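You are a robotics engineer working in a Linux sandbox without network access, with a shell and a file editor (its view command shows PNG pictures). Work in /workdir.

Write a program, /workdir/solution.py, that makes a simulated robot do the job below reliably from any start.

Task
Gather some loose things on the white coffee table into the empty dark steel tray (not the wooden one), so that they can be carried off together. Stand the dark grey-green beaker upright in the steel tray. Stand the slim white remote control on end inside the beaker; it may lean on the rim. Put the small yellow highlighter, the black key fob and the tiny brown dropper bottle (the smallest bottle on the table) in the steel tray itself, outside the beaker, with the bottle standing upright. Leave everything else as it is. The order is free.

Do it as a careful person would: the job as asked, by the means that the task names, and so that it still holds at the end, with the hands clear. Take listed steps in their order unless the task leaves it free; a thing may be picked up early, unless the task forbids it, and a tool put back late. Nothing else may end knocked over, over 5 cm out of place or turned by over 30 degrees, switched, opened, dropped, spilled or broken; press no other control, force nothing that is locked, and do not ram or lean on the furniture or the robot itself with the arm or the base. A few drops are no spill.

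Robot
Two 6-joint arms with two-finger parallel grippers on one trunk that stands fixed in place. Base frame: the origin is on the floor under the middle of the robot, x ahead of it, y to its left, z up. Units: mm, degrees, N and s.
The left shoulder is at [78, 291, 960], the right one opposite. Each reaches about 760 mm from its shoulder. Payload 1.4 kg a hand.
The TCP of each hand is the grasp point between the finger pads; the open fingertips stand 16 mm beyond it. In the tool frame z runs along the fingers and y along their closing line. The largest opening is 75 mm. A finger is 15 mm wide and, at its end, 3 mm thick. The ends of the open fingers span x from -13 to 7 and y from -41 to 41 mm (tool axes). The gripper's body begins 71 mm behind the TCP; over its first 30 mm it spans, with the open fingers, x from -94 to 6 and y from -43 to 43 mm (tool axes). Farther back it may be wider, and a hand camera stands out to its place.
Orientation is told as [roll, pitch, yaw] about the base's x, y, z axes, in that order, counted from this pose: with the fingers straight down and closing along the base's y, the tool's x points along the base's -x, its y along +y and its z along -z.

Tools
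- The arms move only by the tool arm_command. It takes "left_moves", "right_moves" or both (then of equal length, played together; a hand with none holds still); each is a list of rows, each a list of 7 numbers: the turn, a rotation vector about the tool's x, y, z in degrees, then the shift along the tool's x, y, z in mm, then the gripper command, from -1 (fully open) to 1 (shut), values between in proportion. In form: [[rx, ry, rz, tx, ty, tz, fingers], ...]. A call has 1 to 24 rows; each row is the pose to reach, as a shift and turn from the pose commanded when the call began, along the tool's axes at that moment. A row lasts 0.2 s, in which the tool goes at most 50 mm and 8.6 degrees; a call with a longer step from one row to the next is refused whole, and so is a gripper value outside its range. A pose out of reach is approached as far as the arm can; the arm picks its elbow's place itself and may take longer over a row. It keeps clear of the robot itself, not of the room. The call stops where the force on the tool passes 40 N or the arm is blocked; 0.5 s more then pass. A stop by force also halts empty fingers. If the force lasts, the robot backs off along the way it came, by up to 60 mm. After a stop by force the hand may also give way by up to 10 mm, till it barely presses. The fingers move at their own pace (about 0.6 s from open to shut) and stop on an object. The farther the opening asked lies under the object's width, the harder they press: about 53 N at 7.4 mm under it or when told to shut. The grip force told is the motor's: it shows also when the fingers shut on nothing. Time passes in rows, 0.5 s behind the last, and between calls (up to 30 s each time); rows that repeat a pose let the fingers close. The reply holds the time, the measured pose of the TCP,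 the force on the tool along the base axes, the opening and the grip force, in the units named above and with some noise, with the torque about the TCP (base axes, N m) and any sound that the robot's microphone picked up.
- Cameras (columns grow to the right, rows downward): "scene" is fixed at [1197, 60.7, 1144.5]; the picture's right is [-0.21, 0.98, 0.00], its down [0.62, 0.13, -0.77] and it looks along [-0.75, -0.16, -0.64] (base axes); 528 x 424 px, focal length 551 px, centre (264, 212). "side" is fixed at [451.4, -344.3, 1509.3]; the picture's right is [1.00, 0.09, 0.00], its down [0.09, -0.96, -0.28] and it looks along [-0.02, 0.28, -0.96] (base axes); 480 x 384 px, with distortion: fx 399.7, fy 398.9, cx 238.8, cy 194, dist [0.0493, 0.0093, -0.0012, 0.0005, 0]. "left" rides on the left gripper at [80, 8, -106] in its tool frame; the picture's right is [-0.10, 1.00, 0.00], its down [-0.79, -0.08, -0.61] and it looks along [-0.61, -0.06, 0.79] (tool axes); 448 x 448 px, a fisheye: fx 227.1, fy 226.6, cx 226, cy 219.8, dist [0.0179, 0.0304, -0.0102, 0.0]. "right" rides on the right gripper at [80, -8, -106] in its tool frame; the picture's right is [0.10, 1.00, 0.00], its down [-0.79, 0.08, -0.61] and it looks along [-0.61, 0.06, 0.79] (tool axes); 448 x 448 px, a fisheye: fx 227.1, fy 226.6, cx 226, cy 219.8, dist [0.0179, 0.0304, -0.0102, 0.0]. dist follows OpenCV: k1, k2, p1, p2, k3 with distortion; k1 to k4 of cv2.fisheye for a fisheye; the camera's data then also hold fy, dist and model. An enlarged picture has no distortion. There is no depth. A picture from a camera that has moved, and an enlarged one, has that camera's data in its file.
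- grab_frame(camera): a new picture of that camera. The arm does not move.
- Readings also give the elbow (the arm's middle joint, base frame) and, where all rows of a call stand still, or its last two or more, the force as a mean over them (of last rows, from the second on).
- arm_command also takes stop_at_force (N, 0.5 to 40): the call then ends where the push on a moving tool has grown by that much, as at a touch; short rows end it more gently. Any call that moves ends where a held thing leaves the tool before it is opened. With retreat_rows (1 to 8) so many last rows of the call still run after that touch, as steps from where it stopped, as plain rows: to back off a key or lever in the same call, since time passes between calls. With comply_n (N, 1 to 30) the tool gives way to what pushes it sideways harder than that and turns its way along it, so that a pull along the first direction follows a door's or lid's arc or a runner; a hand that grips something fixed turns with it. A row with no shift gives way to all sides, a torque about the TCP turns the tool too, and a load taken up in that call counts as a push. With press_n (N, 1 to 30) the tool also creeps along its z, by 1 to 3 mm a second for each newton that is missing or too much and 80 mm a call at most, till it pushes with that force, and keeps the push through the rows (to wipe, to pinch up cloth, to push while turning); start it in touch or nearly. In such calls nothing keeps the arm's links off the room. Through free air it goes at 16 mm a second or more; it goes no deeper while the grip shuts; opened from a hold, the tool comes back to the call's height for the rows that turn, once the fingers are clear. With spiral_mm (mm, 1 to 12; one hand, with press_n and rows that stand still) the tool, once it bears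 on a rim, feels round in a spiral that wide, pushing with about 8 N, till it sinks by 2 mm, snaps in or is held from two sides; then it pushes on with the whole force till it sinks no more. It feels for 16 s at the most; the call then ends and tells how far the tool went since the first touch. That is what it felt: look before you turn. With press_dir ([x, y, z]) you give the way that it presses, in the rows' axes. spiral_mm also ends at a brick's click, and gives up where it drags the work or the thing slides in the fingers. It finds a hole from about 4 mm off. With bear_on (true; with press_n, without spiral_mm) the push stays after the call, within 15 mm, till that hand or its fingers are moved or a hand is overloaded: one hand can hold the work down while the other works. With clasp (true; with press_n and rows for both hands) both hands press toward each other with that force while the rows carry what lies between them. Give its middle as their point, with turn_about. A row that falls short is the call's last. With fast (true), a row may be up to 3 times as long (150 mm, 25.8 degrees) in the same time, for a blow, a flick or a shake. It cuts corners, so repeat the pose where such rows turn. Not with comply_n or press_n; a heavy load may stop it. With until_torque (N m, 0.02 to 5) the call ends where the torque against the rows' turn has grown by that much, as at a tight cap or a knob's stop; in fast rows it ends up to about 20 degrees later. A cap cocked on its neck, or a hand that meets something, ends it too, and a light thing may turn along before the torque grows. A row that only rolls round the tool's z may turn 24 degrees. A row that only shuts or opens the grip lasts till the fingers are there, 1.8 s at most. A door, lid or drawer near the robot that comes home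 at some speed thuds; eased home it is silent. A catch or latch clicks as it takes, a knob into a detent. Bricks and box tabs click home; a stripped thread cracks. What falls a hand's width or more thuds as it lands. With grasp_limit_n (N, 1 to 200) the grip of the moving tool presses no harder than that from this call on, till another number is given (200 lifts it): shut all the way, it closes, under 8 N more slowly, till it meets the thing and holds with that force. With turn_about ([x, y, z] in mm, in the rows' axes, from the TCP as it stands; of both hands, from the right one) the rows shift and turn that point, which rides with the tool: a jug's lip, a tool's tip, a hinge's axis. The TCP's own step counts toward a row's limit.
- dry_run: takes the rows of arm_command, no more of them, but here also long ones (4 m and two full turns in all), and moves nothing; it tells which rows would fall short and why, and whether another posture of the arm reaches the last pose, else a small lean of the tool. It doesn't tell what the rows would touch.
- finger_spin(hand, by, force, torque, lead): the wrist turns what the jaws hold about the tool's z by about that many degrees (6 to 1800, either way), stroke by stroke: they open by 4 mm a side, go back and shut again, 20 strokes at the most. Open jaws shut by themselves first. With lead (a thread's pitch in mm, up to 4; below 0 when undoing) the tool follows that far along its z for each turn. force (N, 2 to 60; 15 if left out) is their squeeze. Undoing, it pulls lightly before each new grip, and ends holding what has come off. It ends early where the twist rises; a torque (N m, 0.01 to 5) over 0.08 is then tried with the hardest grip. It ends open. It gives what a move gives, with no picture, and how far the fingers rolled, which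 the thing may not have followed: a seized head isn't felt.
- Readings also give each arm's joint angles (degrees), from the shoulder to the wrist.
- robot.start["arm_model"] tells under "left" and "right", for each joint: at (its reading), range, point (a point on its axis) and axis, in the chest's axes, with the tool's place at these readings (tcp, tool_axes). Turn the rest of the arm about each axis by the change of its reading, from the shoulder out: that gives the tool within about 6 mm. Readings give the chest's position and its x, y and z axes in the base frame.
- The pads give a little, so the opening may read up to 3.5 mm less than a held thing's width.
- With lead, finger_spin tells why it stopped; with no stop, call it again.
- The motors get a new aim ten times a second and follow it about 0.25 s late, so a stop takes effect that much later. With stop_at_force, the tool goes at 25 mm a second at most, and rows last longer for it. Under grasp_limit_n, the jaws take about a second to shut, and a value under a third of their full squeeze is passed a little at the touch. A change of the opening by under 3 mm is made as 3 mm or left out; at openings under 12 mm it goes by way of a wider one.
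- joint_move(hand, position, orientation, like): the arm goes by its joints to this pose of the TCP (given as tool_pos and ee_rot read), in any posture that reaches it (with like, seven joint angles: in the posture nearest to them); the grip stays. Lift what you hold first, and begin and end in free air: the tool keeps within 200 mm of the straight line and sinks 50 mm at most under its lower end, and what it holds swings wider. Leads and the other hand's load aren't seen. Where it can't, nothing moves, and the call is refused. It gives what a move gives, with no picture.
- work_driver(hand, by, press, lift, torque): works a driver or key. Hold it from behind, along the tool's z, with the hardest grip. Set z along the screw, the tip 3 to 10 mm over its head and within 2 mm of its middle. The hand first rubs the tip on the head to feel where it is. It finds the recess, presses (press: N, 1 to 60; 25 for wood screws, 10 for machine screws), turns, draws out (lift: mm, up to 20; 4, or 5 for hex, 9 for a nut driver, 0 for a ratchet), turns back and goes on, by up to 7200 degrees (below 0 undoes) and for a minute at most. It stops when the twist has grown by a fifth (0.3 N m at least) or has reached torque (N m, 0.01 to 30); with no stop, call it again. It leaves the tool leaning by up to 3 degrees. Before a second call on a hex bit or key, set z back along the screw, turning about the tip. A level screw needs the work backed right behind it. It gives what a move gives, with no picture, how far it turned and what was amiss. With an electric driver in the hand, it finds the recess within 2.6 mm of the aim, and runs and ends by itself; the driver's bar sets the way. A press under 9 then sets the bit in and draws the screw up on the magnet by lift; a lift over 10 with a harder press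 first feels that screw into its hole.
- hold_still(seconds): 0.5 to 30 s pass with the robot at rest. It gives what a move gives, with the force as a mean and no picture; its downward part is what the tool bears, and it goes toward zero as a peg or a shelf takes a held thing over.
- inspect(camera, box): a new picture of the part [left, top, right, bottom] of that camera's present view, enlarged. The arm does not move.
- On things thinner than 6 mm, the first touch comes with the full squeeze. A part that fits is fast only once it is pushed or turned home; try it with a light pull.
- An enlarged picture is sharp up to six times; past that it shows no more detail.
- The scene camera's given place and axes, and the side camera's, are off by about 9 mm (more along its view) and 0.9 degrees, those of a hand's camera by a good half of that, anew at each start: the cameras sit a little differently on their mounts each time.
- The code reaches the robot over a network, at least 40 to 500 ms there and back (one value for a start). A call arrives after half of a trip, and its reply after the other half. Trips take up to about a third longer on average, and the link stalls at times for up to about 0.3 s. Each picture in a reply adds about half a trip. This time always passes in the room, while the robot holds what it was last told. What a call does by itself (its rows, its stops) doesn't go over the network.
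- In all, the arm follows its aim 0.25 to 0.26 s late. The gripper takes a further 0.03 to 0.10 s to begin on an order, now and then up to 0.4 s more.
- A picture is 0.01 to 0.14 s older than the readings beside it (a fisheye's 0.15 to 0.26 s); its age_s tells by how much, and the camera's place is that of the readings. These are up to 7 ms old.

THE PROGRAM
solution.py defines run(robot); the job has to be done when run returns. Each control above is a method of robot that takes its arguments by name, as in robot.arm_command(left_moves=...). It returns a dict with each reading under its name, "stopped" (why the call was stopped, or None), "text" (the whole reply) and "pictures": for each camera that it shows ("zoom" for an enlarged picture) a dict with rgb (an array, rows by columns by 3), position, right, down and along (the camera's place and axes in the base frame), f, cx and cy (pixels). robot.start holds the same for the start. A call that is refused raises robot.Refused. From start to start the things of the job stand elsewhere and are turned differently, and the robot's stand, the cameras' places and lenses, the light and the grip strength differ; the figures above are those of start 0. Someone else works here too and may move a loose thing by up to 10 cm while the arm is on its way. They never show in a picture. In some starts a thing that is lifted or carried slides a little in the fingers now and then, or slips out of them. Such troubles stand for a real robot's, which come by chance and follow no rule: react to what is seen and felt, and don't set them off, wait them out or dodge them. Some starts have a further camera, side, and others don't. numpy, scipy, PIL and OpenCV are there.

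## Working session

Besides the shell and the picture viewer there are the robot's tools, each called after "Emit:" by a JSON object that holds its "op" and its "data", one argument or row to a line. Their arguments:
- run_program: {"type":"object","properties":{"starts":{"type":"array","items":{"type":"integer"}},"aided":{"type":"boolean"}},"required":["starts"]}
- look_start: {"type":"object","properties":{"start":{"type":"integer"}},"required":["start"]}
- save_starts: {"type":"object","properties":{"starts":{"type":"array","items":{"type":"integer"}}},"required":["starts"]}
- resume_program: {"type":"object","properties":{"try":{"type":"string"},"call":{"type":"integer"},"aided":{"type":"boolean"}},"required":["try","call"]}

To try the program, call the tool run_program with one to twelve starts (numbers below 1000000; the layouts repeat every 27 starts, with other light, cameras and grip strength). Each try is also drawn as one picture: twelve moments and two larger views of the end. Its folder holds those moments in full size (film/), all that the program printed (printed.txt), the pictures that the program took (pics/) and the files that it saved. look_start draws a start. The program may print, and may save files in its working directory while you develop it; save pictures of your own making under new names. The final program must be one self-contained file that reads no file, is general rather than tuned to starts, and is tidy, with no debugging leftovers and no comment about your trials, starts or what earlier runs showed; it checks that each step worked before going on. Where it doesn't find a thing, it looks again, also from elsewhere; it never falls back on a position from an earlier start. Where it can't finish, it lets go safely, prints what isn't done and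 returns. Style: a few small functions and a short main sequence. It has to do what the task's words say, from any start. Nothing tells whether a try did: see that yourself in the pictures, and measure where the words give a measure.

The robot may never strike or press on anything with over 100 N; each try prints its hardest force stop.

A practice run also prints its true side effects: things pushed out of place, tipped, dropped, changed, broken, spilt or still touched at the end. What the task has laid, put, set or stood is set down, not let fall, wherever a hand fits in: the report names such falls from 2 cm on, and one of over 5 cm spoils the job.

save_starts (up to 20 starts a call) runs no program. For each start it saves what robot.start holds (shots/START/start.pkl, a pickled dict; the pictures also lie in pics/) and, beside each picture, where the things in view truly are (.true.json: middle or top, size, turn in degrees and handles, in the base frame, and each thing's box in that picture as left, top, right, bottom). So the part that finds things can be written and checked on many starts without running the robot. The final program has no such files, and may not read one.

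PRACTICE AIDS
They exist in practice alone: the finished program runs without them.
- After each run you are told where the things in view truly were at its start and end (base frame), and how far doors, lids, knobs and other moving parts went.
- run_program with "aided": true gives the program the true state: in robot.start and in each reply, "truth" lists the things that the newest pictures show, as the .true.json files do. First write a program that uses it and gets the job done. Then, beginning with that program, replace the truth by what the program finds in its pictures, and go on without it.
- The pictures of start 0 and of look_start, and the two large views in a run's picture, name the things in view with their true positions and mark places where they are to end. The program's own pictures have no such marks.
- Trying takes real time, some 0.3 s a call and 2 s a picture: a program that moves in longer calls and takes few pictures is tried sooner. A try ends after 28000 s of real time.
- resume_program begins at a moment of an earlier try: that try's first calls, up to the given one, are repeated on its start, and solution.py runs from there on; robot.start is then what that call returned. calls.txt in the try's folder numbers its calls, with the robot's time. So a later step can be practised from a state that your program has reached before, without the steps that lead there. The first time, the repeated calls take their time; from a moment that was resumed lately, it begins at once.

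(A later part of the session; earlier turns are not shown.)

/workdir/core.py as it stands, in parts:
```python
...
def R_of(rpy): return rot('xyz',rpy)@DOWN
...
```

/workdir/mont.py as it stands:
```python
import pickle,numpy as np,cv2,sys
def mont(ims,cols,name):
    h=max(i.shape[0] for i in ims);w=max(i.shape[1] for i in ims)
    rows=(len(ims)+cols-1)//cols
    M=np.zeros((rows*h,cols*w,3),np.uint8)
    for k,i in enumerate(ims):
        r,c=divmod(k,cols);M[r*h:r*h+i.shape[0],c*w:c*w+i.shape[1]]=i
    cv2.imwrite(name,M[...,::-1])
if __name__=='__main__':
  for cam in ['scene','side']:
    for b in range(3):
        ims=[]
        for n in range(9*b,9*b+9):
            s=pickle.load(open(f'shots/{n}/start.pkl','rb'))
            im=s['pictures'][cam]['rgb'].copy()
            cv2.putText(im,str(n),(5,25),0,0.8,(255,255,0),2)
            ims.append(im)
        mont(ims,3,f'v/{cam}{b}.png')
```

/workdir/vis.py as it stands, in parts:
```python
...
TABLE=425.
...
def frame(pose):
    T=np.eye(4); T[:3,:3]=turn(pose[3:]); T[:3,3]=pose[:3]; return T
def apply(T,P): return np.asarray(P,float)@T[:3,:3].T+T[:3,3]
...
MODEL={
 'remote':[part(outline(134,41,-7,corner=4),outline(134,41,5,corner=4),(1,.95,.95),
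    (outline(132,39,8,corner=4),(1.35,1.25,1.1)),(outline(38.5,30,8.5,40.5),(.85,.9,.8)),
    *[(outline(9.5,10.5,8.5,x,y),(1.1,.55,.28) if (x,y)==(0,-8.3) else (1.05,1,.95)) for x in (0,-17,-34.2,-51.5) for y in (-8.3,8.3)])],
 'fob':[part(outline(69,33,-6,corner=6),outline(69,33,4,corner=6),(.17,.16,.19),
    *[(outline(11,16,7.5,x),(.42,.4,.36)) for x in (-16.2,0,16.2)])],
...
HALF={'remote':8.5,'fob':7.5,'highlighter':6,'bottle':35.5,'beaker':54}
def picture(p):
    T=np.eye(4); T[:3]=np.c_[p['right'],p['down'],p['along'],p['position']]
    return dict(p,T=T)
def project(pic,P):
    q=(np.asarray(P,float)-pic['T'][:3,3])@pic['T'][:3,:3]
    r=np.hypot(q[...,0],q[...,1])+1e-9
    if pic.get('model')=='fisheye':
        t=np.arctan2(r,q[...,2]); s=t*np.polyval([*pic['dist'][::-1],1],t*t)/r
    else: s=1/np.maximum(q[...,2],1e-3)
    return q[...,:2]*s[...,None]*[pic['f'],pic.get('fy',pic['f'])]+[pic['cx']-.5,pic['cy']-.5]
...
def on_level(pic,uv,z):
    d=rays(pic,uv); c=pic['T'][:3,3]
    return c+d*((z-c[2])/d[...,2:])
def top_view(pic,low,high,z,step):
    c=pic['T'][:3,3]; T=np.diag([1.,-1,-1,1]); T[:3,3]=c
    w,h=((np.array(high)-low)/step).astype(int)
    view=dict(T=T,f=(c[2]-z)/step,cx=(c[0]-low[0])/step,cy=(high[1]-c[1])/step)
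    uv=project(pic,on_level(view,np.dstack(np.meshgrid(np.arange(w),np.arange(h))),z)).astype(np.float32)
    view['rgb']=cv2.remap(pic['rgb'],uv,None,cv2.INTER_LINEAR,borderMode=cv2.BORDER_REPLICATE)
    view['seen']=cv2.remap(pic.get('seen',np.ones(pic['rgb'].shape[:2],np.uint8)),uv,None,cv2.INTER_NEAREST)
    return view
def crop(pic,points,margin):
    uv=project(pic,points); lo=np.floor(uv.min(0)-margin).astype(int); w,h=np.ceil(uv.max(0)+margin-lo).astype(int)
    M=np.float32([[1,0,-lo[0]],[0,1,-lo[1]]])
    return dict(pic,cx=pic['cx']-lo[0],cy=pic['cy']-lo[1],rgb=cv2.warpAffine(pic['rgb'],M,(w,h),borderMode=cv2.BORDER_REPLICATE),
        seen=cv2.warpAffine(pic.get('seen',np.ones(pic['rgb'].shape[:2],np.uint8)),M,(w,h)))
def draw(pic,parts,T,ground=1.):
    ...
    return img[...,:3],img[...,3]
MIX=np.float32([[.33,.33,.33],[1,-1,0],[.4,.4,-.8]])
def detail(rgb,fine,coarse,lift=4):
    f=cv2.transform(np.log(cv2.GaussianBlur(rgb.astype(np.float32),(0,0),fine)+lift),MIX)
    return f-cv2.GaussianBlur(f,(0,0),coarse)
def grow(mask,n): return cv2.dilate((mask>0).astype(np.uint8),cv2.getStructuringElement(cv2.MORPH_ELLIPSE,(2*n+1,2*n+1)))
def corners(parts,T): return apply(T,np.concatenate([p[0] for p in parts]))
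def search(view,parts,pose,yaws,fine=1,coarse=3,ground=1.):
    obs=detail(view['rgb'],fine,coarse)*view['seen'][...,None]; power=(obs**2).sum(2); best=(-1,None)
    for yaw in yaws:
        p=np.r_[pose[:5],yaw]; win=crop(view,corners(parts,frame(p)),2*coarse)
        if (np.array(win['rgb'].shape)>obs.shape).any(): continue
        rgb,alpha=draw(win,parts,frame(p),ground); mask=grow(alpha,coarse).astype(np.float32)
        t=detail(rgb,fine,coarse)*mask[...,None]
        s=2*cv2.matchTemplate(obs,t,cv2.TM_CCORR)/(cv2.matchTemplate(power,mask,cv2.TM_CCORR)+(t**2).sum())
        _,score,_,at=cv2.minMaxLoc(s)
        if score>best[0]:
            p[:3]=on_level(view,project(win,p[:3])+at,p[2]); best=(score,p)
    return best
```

View /workdir/v/g.png

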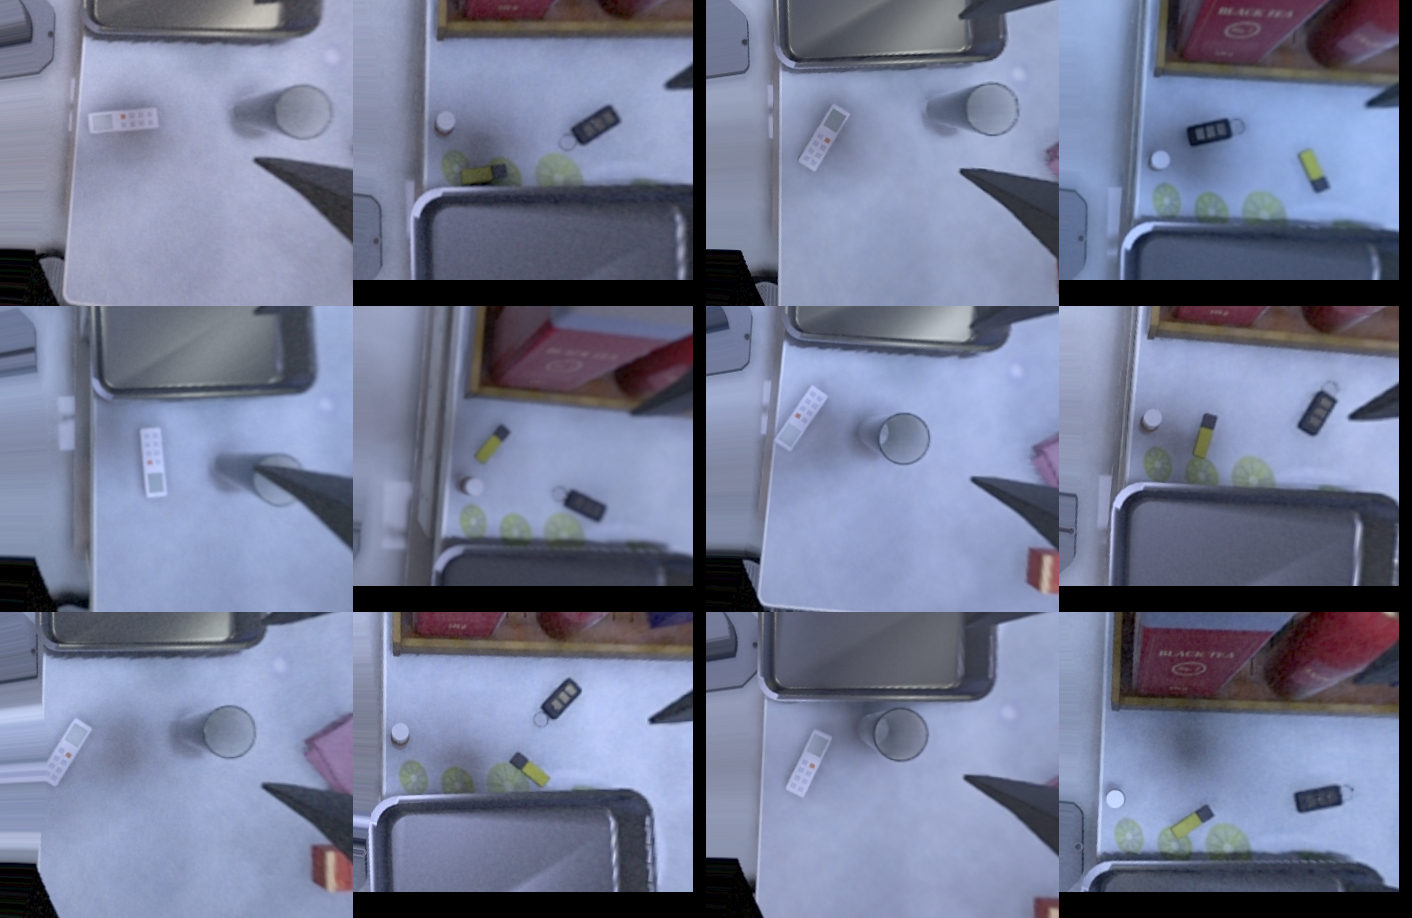

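```bash
cd /workdir; python3 - <<'E'
from t_vis import *
np.set_printoptions(precision=0,suppress=True,linewidth=200)
rows=[]
for n in range(0,40):
    s=pickle.load(open(f'shots/{n}/start.pkl','rb'))
    for h in('left','right'):
        im=s['pictures'][h]['rgb'].astype(float)
        body=np.median(im[385:430,200:260].reshape(-1,3),0); corner=im[:12,:12].reshape(-1,3)
        mid=im[90:200,120:330].reshape(-1,3); g=mid.mean(1); w=np.median(mid[g>np.percentile(g,70)],0)
        rows.append([*w,*body,corner.mean(),np.percentile(cv2.GaussianBlur(im,(0,0),1.5)[60:390,60:390].mean(2),.5),im[385:430,200:230,1].std()])
R=np.array(rows); print('white rgb, body rgb, corner, dark pct, noise')
for q in (0,10,50,90,100): print(q,np.percentile(R,q,0))
print(np.percentile(R[:,4]/R[:,1],[0,10,50,90,100])*100,np.percentile(R[:,7]/R[:,1],[0,10,50,90,100])*100)
ims=[]
for f in sorted(glob.glob('runs/006_start*/log.pkl'))[:4]:
    for tag,r in pickle.load(open(f,'rb')):
        if tag.startswith('z ') or tag=='tips_left':
            im=r['pictures']['zoom']['rgb']; ims.append(cv2.resize((255*(im/255)**.6).astype(np.uint8),(300,300),interpolation=cv2.INTER_AREA))
mont(ims,6,'v/g.png')
E
```

```text
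white rgb, body rgb, corner, dark pct, noise
0 [ 78.  89. 128.   6.   6.   8.   0.   2.   1.]
10 [ 89. 104. 149.   7.   8.  11.   0.   3.   2.]
50 [110. 128. 180.  11.  12.  16.   0.   5.   3.]
90 [124. 142. 197.  17.  19.  21.   1.   7.   5.]
100 [140. 160. 221.  21.  22.  26.   1.  10.   9.]
[ 5.  7. 10. 13. 15.] [2. 3. 4. 5. 6.]
```

View /workdir/v/g.png

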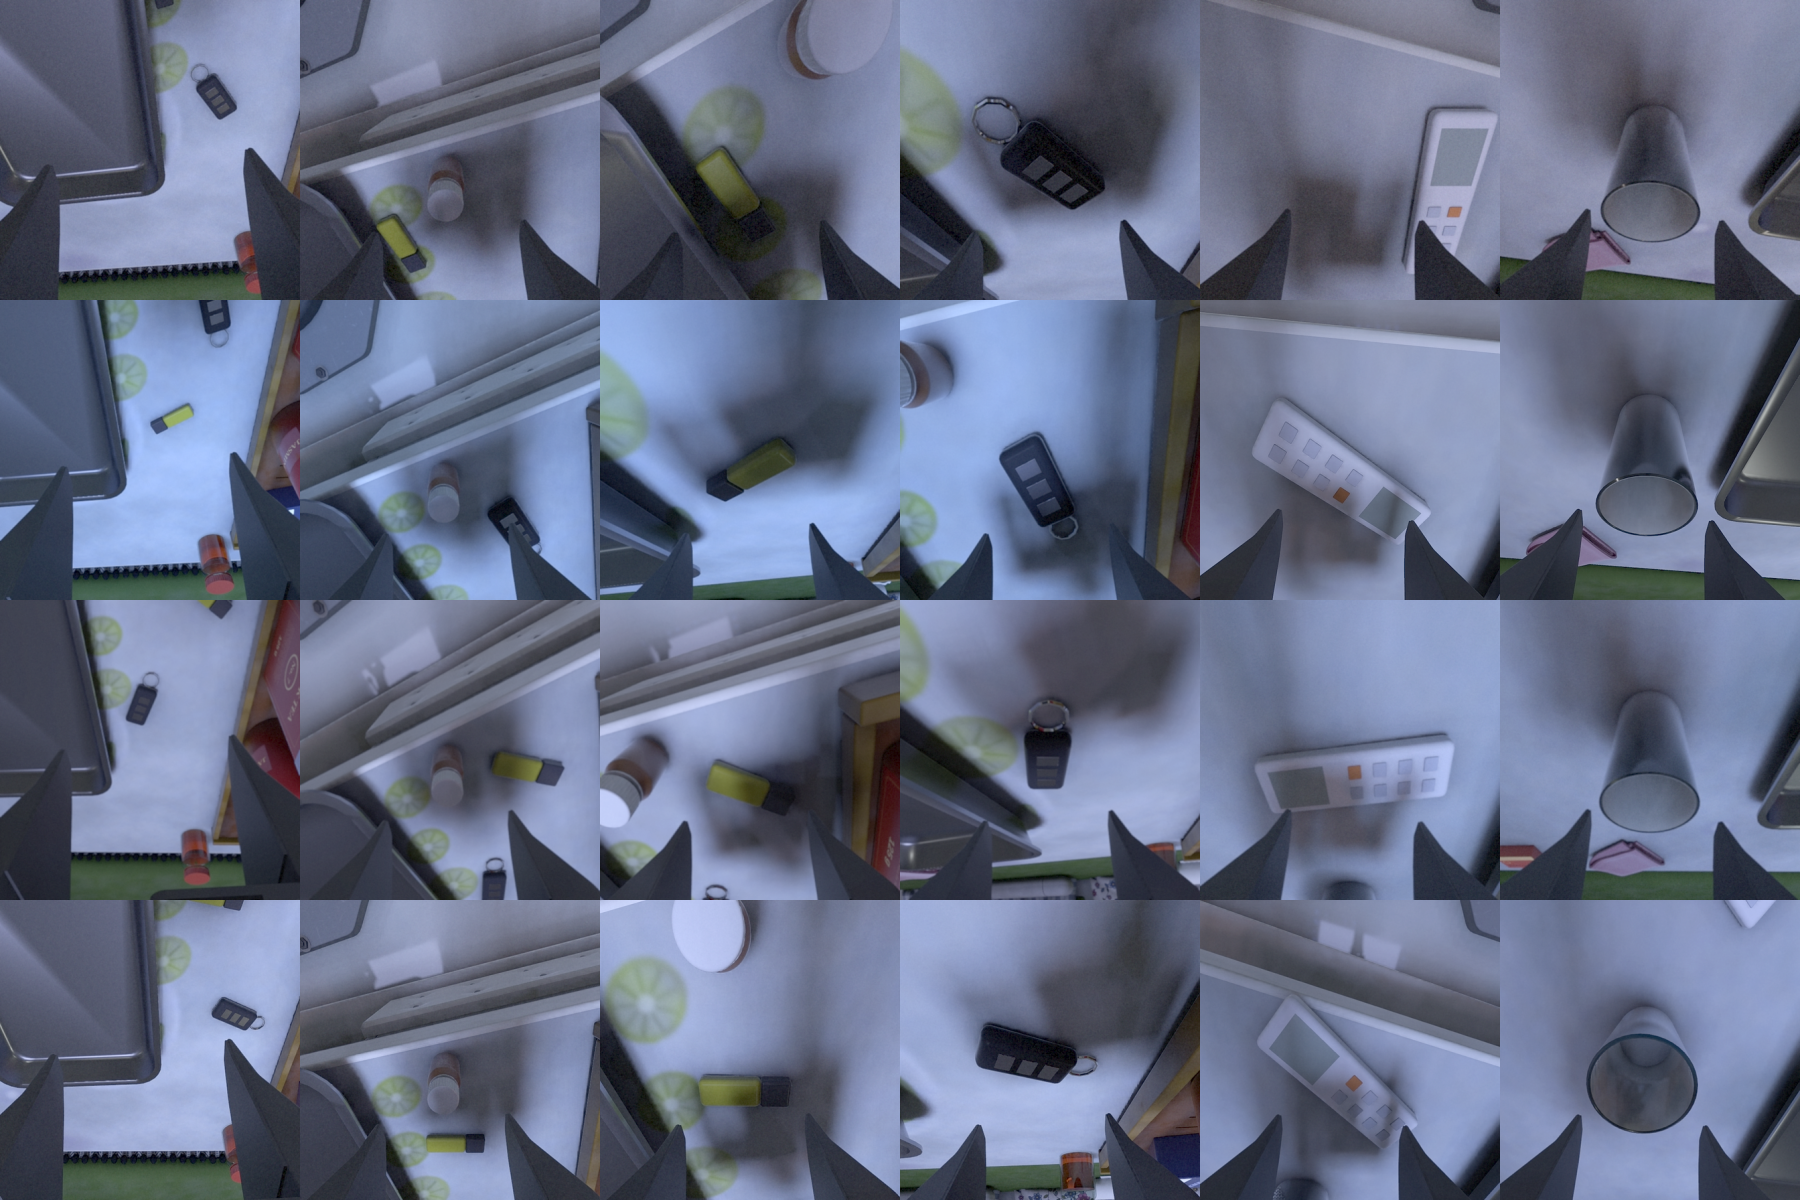

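```bash
cd /workdir; python3 - <<'E'
s=open('vis.py').read()
s=s[:s.index("MIX=np")]
s+='''MIX=np.float32([[.33,.33,.33],[1,-1,0],[.4,.4,-.8]])
PAR=dict(eps=.025,wl=1.,wc=2.,we=.35,lift=6)
def detail(rgb,blur):
    f=cv2.transform(np.log(cv2.GaussianBlur(rgb.astype(np.float32),(0,0),blur)+PAR['lift']),MIX)
    gx,gy=(cv2.Sobel(f,-1,*d,scale=blur/8) for d in ((1,0),(0,1)))
    xx,yy,xy=(gx*gx).sum(2),(gy*gy).sum(2),(gx*gy).sum(2)
    edges=np.dstack([xx-yy,2*xy])/(xx+yy+PAR['eps']**2)[...,None]
    band=(f-cv2.GaussianBlur(f,(0,0),3*blur))*np.float32([PAR['wl'],PAR['wc'],PAR['wc']])
    return np.dstack([edges*PAR['we'],np.tanh(band*4)/4])
def grow(mask,n): return cv2.dilate((mask>0).astype(np.uint8),cv2.getStructuringElement(cv2.MORPH_ELLIPSE,(2*n+1,2*n+1)))
def corners(parts,T): return apply(T,np.concatenate([p[0] for p in parts]))
def correlate(a,b): return sum(cv2.matchTemplate(a[...,i],b[...,i],cv2.TM_CCORR) for i in range(a.shape[2]))
def search(view,parts,poses,blur=1.2,ground=1.,where=None):
    obs=detail(view['rgb'],blur)*view['seen'][...,None]; power=(obs**2).sum(2); found=[]
    for T in poses:
        win=crop(view,corners(parts,T),5*blur)
        if (np.array(win['rgb'].shape[:2])>obs.shape[:2]).any(): continue
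        rgb,alpha=draw(win,parts,T,ground); mask=grow(alpha,round(2*blur)).astype(np.float32)
        t=detail(rgb,blur)*mask[...,None]; own=(t**2).sum()
        s=correlate(obs,t)/np.sqrt(own*(cv2.matchTemplate(power,mask,cv2.TM_CCORR)+.1*own))
        for k in range(2):
            _,score,_,at=cv2.minMaxLoc(s); cv2.circle(s,at,20,0,-1)
            T1=T.copy(); T1[:3,3]=on_level(view,project(win,T[:3,3])+at,T[2,3]); found.append((score,T1))
    found.sort(key=lambda f:-f[0])
    return [f for i,f in enumerate(found) if all(np.linalg.norm(f[1][:3,3]-g[1][:3,3])>25 for g in found[:i])]
def refine(pic,parts,T,play,blurs=(3,1.5),ground=1.,stiff=.03):
    play=np.array(play,float); x=np.zeros(6); free=np.flatnonzero(play)
    mm=np.linalg.norm(T[:3,3]-pic['T'][:3,3])/pic['f']; size=np.linalg.norm(corners(parts,np.eye(4)),axis=1).max()
    step=np.r_[[mm]*3,[np.degrees(mm/size)]*3]
    for blur in blurs:
        win=crop(pic,corners(parts,T@frame(x)),6*blur)
        mask=grow(draw(win,parts,T@frame(x))[1],round(3*blur))*win['seen']>0
        obs=detail(win['rgb'],blur)[mask].ravel()
        model=lambda x:detail(draw(win,parts,T@frame(x),ground)[0],blur)[mask].ravel()
        for it in range(6):
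            t=model(x); n=np.linalg.norm(t); gain=max(t@obs/n**2,.1)
            J=np.array([(model(x+np.eye(6)[i]*step[i]*blur/3)-model(x-np.eye(6)[i]*step[i]*blur/3))/(2*step[i]*blur/3*n) for i in free]).T
            J-=np.outer(t/n,t/n@J)
            w=(stiff/play[free])**2
            d=np.linalg.solve(J.T@J+np.diag(w),J.T@(obs/gain-t)/n-w*x[free]); x[free]+=d
            if np.abs(d/step[free]).max()<.1*blur: break
    t=model(x)
    return float(t@obs/np.sqrt(t@t*(obs@obs+.1*t@t))),T@frame(x)
def shrink(pic,k):
    return dict(pic,rgb=cv2.resize(pic['rgb'],None,fx=k,fy=k,interpolation=cv2.INTER_AREA),f=pic['f']*k,cx=pic['cx']*k,cy=pic['cy']*k)
def overlay(pic,parts,T,im,col=(255,0,0)):
    for solid,c,faces in parts:
        for pts in [solid]+[f[0] for f in faces]:
            cv2.polylines(im,[cv2.convexHull((project(pic,apply(T,pts))*16).astype(np.int32))],True,col,1,cv2.LINE_AA,4)
'''
open('vis.py','w').write(s)
E
cat > t_vis.py <<'E'
from vis import *
import pickle,glob,time,sys
from mont import mont
NAME={'remote':'remote control','fob':'key fob','highlighter':'small highlighter','bottle':'dropper bottle','beaker':'dark green beaker'}
def true_pose(T,k):
    t=[t for t in T if t['name']==NAME[k] and 'centre' in t][0]; p=np.r_[t['centre'][:2],TABLE+HALF[k],0,0,t['yaw']]
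    if k=='fob': p[:2]-=12*np.array([np.cos(np.radians(p[5])),np.sin(np.radians(p[5]))])
    return p
def angles(T): return Rotation.from_matrix(T[:3,:3]).as_euler('xyz',degrees=True)
def bright(im): return (255*(im/255)**.6).astype(np.uint8)
def yaws(k): return [0] if k in('bottle','beaker') else range(0,180 if k=='fob' else 360,10)
if __name__=='__main__':
  np.set_printoptions(precision=1,suppress=True,linewidth=200)
  ims=[]
  for f in sorted(glob.glob('runs/006_start*/log.pkl')):
    L=pickle.load(open(f,'rb'));T=L[0][1]['truth']; out=[]
    for tag,r in L:
        if tag.startswith('look'):
          h=tag[5:];pic=picture(r['pictures'][h]); lo,hi=((250,0),(760,420)) if h=='left' else ((230,-560),(760,-100))
          for k in (['bottle','highlighter','fob'] if h=='left' else ['remote','beaker']):
            view=top_view(pic,lo,hi,TABLE+2*HALF[k],1.5); tp=true_pose(T,k)
            p0=np.r_[(np.array(lo)+hi)/2,tp[2]]
            if k in('bottle','beaker'): p0[:2]=tp[:2]+30
            F=search(view,MODEL[k],[frame([*p0,0,0,y]) for y in yaws(k)])
            ok=[np.linalg.norm(a[1][:2,3]-tp[:2])<35 for a in F]
            out.append(f"{k[:3]} {max([a[0] for a,o in zip(F,ok) if o],default=0):.2f}/{max([a[0] for a,o in zip(F,ok) if not o],default=0):.2f}")
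    print(f[9:16],' | '.join(out)); out=[]
    for tag,r in L:
        if tag.startswith('z '):
            k=[k for k in NAME if NAME[k]==tag[2:]][0]; tp=true_pose(r['truth'],k); pic=picture(r['pictures']['zoom']); t0=time.time()
            view=top_view(shrink(pic,.5),tp[:2]-110,tp[:2]+110,TABLE+2*HALF[k],1.)
            F=search(view,MODEL[k],[frame([*tp[:5],y]) for y in yaws(k)],1.5)
            s,T1=refine(shrink(pic,.5),MODEL[k],F[0][1],[20,20,8,3,3,0 if k in('bottle','beaker') else 20],(2,1))
            im=bright(pic['rgb']); overlay(pic,MODEL[k],T1,im); u=project(pic,T1[:3,3]).astype(int).clip(130,318)
            ims.append(im[u[1]-130:u[1]+130,u[0]-130:u[0]+130])
            out.append(f"{k[:3]} {F[0][0]:.2f}/{F[1][0]:.2f}>{s:.2f} {T1[:3,3]-tp[:3]}")
    print('     ',' | '.join(out),round(time.time()-t0,1))
  mont([ims[i*5+j] for j in range(5) for i in range(6)],6,'v/g.png')
E
python3 t_vis.py
```

```text
start11 rem 0.59/0.40 | bea 0.60/0.32 | bot 0.53/0.33 | hig 0.64/0.44 | fob 0.80/0.45
      bot 0.49/0.34>0.56 [-6.4 -2.4 16.1] | hig 0.51/0.50>0.56 [-4.  -9.   8.5] | fob 0.59/0.35>0.65 [ 2.1 -3.1  7.3] | rem 0.51/0.31>0.59 [ 2.2 -1.1 -3.7] | bea 0.57/0.23>0.49 [20.4  5.1 -4.2] 0.6
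start13 rem 0.76/0.50 | bea 0.58/0.34 | bot 0.55/0.40 | hig 0.73/0.40 | fob 0.81/0.40
      bot 0.60/0.28>0.59 [ 4.8 -8.9 -1.3] | hig 0.69/0.44>0.72 [19.  -7.3  0.5] | fob 0.70/0.33>0.74 [ 7.1 -5.2 -6.4] | rem 0.49/0.36>0.62 [-2.8 -5.2 -6.3] | bea 0.54/0.25>0.47 [ 5.3 -0.2 -3.6] 0.5
start17 rem 0.65/0.43 | bea 0.33/0.38 | bot 0.50/0.37 | hig 0.75/0.49 | fob 0.63/0.41
      bot 0.57/0.30>0.56 [-3.1  1.8 -3.1] | hig 0.61/0.40>0.68 [  3.2  -1.5 -16.9] | fob 0.41/0.35>0.48 [  0.1   1.1 -16.1] | rem 0.42/0.20>0.64 [-3.1  2.9 -6.7] | bea 0.42/0.23>0.50 [-1.4  5.7 -7.1] 0.7
start2/ rem 0.60/0.39 | bea 0.60/0.27 | bot 0.55/0.38 | hig 0.70/0.45 | fob 0.82/0.33
      bot 0.55/0.31>0.54 [-6.  -0.3  3.9] | hig 0.61/0.46>0.63 [-3.2 -3.5 -3.8] | fob 0.64/0.31>0.71 [ 7.1 -3.3 -8. ] | rem 0.34/0.27>0.57 [ 1.7 -1.7 -9.1] | bea 0.50/0.24>0.62 [-1.3 -5.8 -5.3] 0.7
start5/ rem 0.72/0.46 | bea 0.62/0.30 | bot 0.63/0.30 | hig 0.71/0.45 | fob 0.73/0.40
      bot 0.58/0.29>0.57 [-3.7 -3.9 -6. ] | hig 0.55/0.50>0.65 [  5.8  -6.4 -12.9] | fob 0.52/0.25>0.68 [  9.4  -0.8 -10.8] | rem 0.50/0.34>0.59 [-4.7 -2.4 -0.8] | bea 0.60/0.17>0.62 [-2.4 -1.2 -0.8] 0.4
start9/ rem 0.63/0.47 | bea 0.62/0.29 | bot 0.63/0.43 | hig 0.76/0.41 | fob 0.77/0.39
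      bot 0.62/0.33>0.59 [1.7 0.3 1.7] | hig 0.63/0.42>0.59 [ 3.7  1.3 -1.6] | fob 0.74/0.43>0.67 [6.5 5.8 1.4] | rem 0.36/0.32>0.60 [  7.2  -5.7 -10.2] | bea 0.55/0.26>0.60 [ 3.6  0.7 -2. ] 0.4
```

View /workdir/v/g.png

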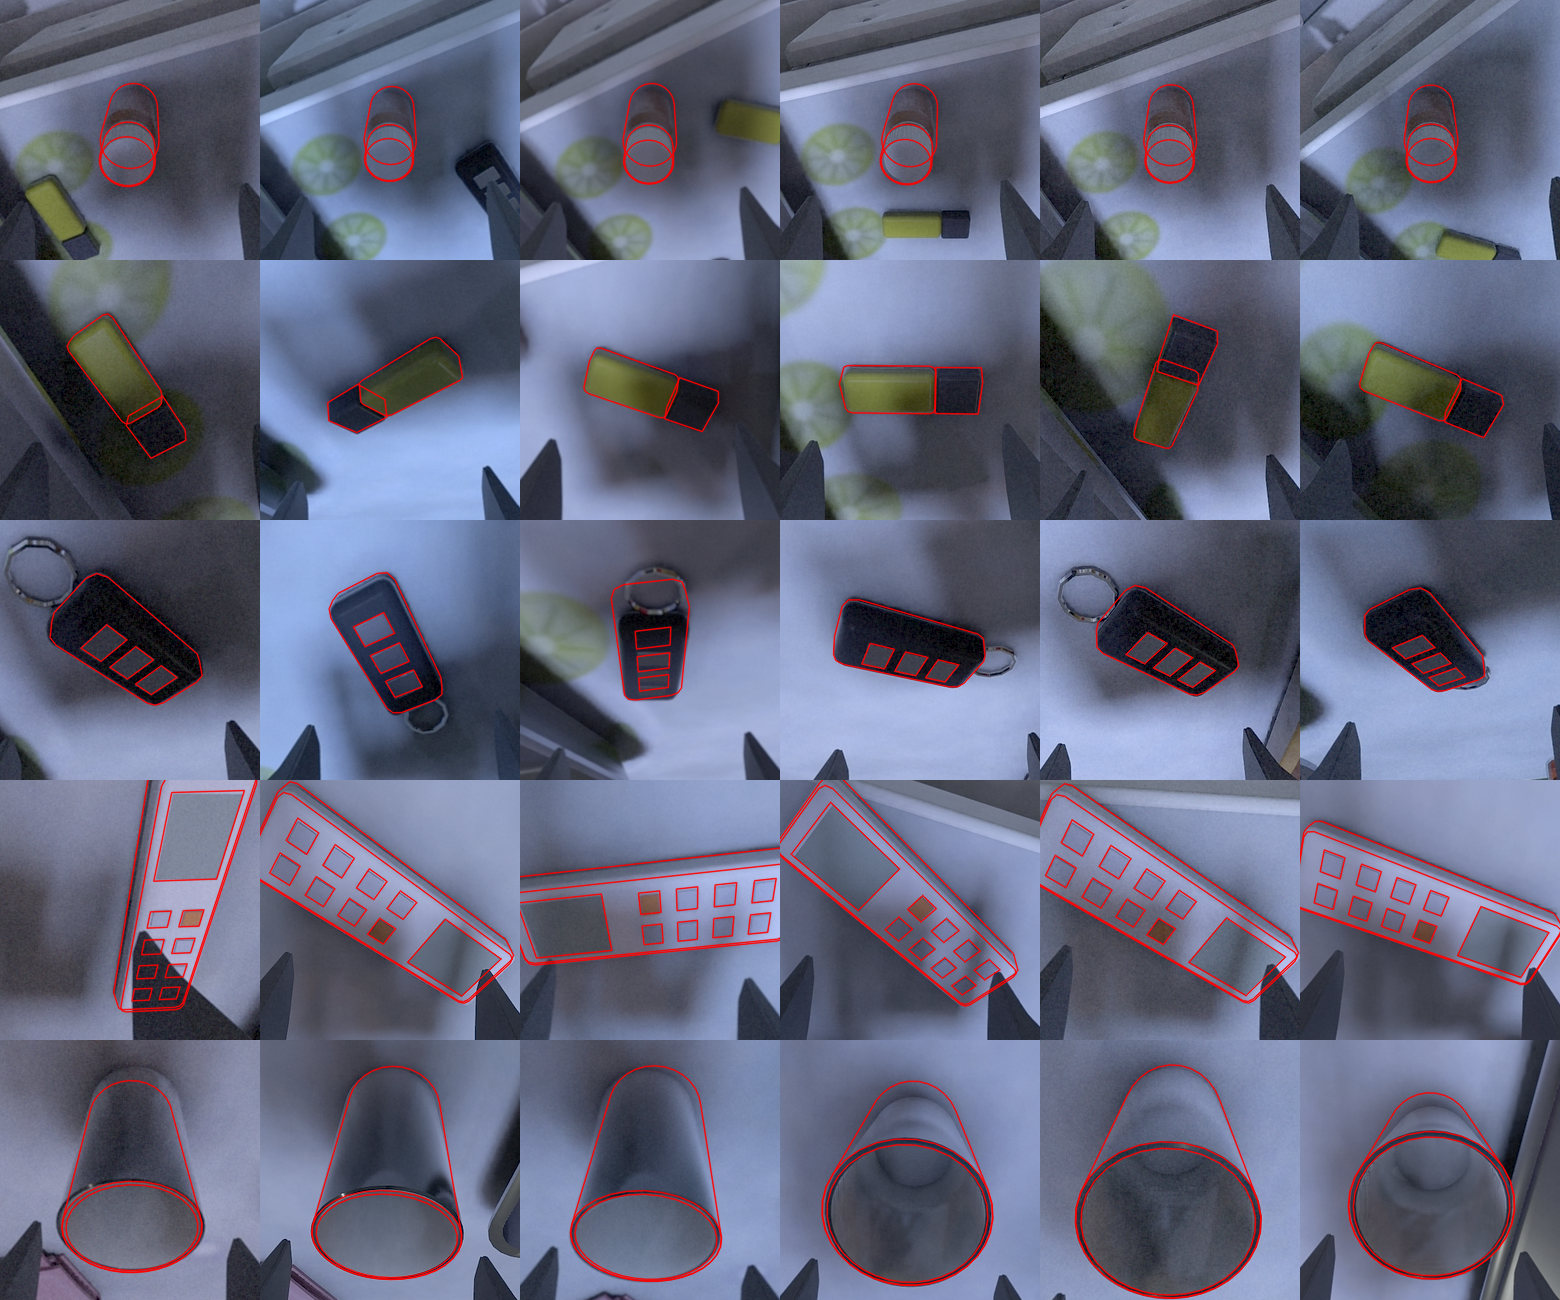

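```bash
cd /workdir; python3 - <<'E'
from t_vis import *
from core import R_of
ims=[]
def finger(s,half=37.5):
    def ring(x0,x1,t0,t1,z): return np.array([[x0,s*half,z],[x1,s*half,z],[x1,s*(half+t1),z],[x0,s*(half+t0),z]])
    return [(np.r_[ring(-5,7,2.5,2.5,16),ring(-20,7,6,6,0)],(.1,.1,.1),()),(np.r_[ring(-20,7,6,6,0),ring(-58,7,15,21,-40)],(.1,.1,.1),())]
for f in sorted(glob.glob('runs/006_start*/log.pkl'))[:3]:
    L=pickle.load(open(f,'rb'))
    for tag,r in L:
        if 'left_tool_pos' in r: last=r
        if tag in('tips_right','tips_left'):
            h=tag[5:]; pic=picture(r['pictures']['zoom']); T=np.eye(4);T[:3,:3]=R_of(last[h+'_ee_rot']);T[:3,3]=last[h+'_tool_pos']
            if not ims: print(np.round(np.linalg.inv(T)@pic['T'],3),r.keys())
            pic=dict(pic,rgb=cv2.resize(pic['rgb'],None,fx=1.5,fy=1.5),f=pic['f']*1.5,cx=pic['cx']*1.5,cy=pic['cy']*1.5)
            im=bright(pic['rgb']); overlay(pic,finger(1)+finger(-1),T,im); ims.append(im[270:])
mont(ims,2,'v/g.png')
E
```

```text
[[ 9.70000e-02 -7.87000e-01 -6.09000e-01  7.95020e+01]
 [ 9.95000e-01  7.70000e-02  5.90000e-02 -7.99600e+00]
 [ 0.00000e+00 -6.12000e-01  7.91000e-01 -1.05727e+02]
 [ 0.00000e+00  0.00000e+00  0.00000e+00  1.00000e+00]] dict_keys(['stopped', 'text', '2.19 times; it has an f, cx and cy of its own', 'truth', 'pictures'])
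```

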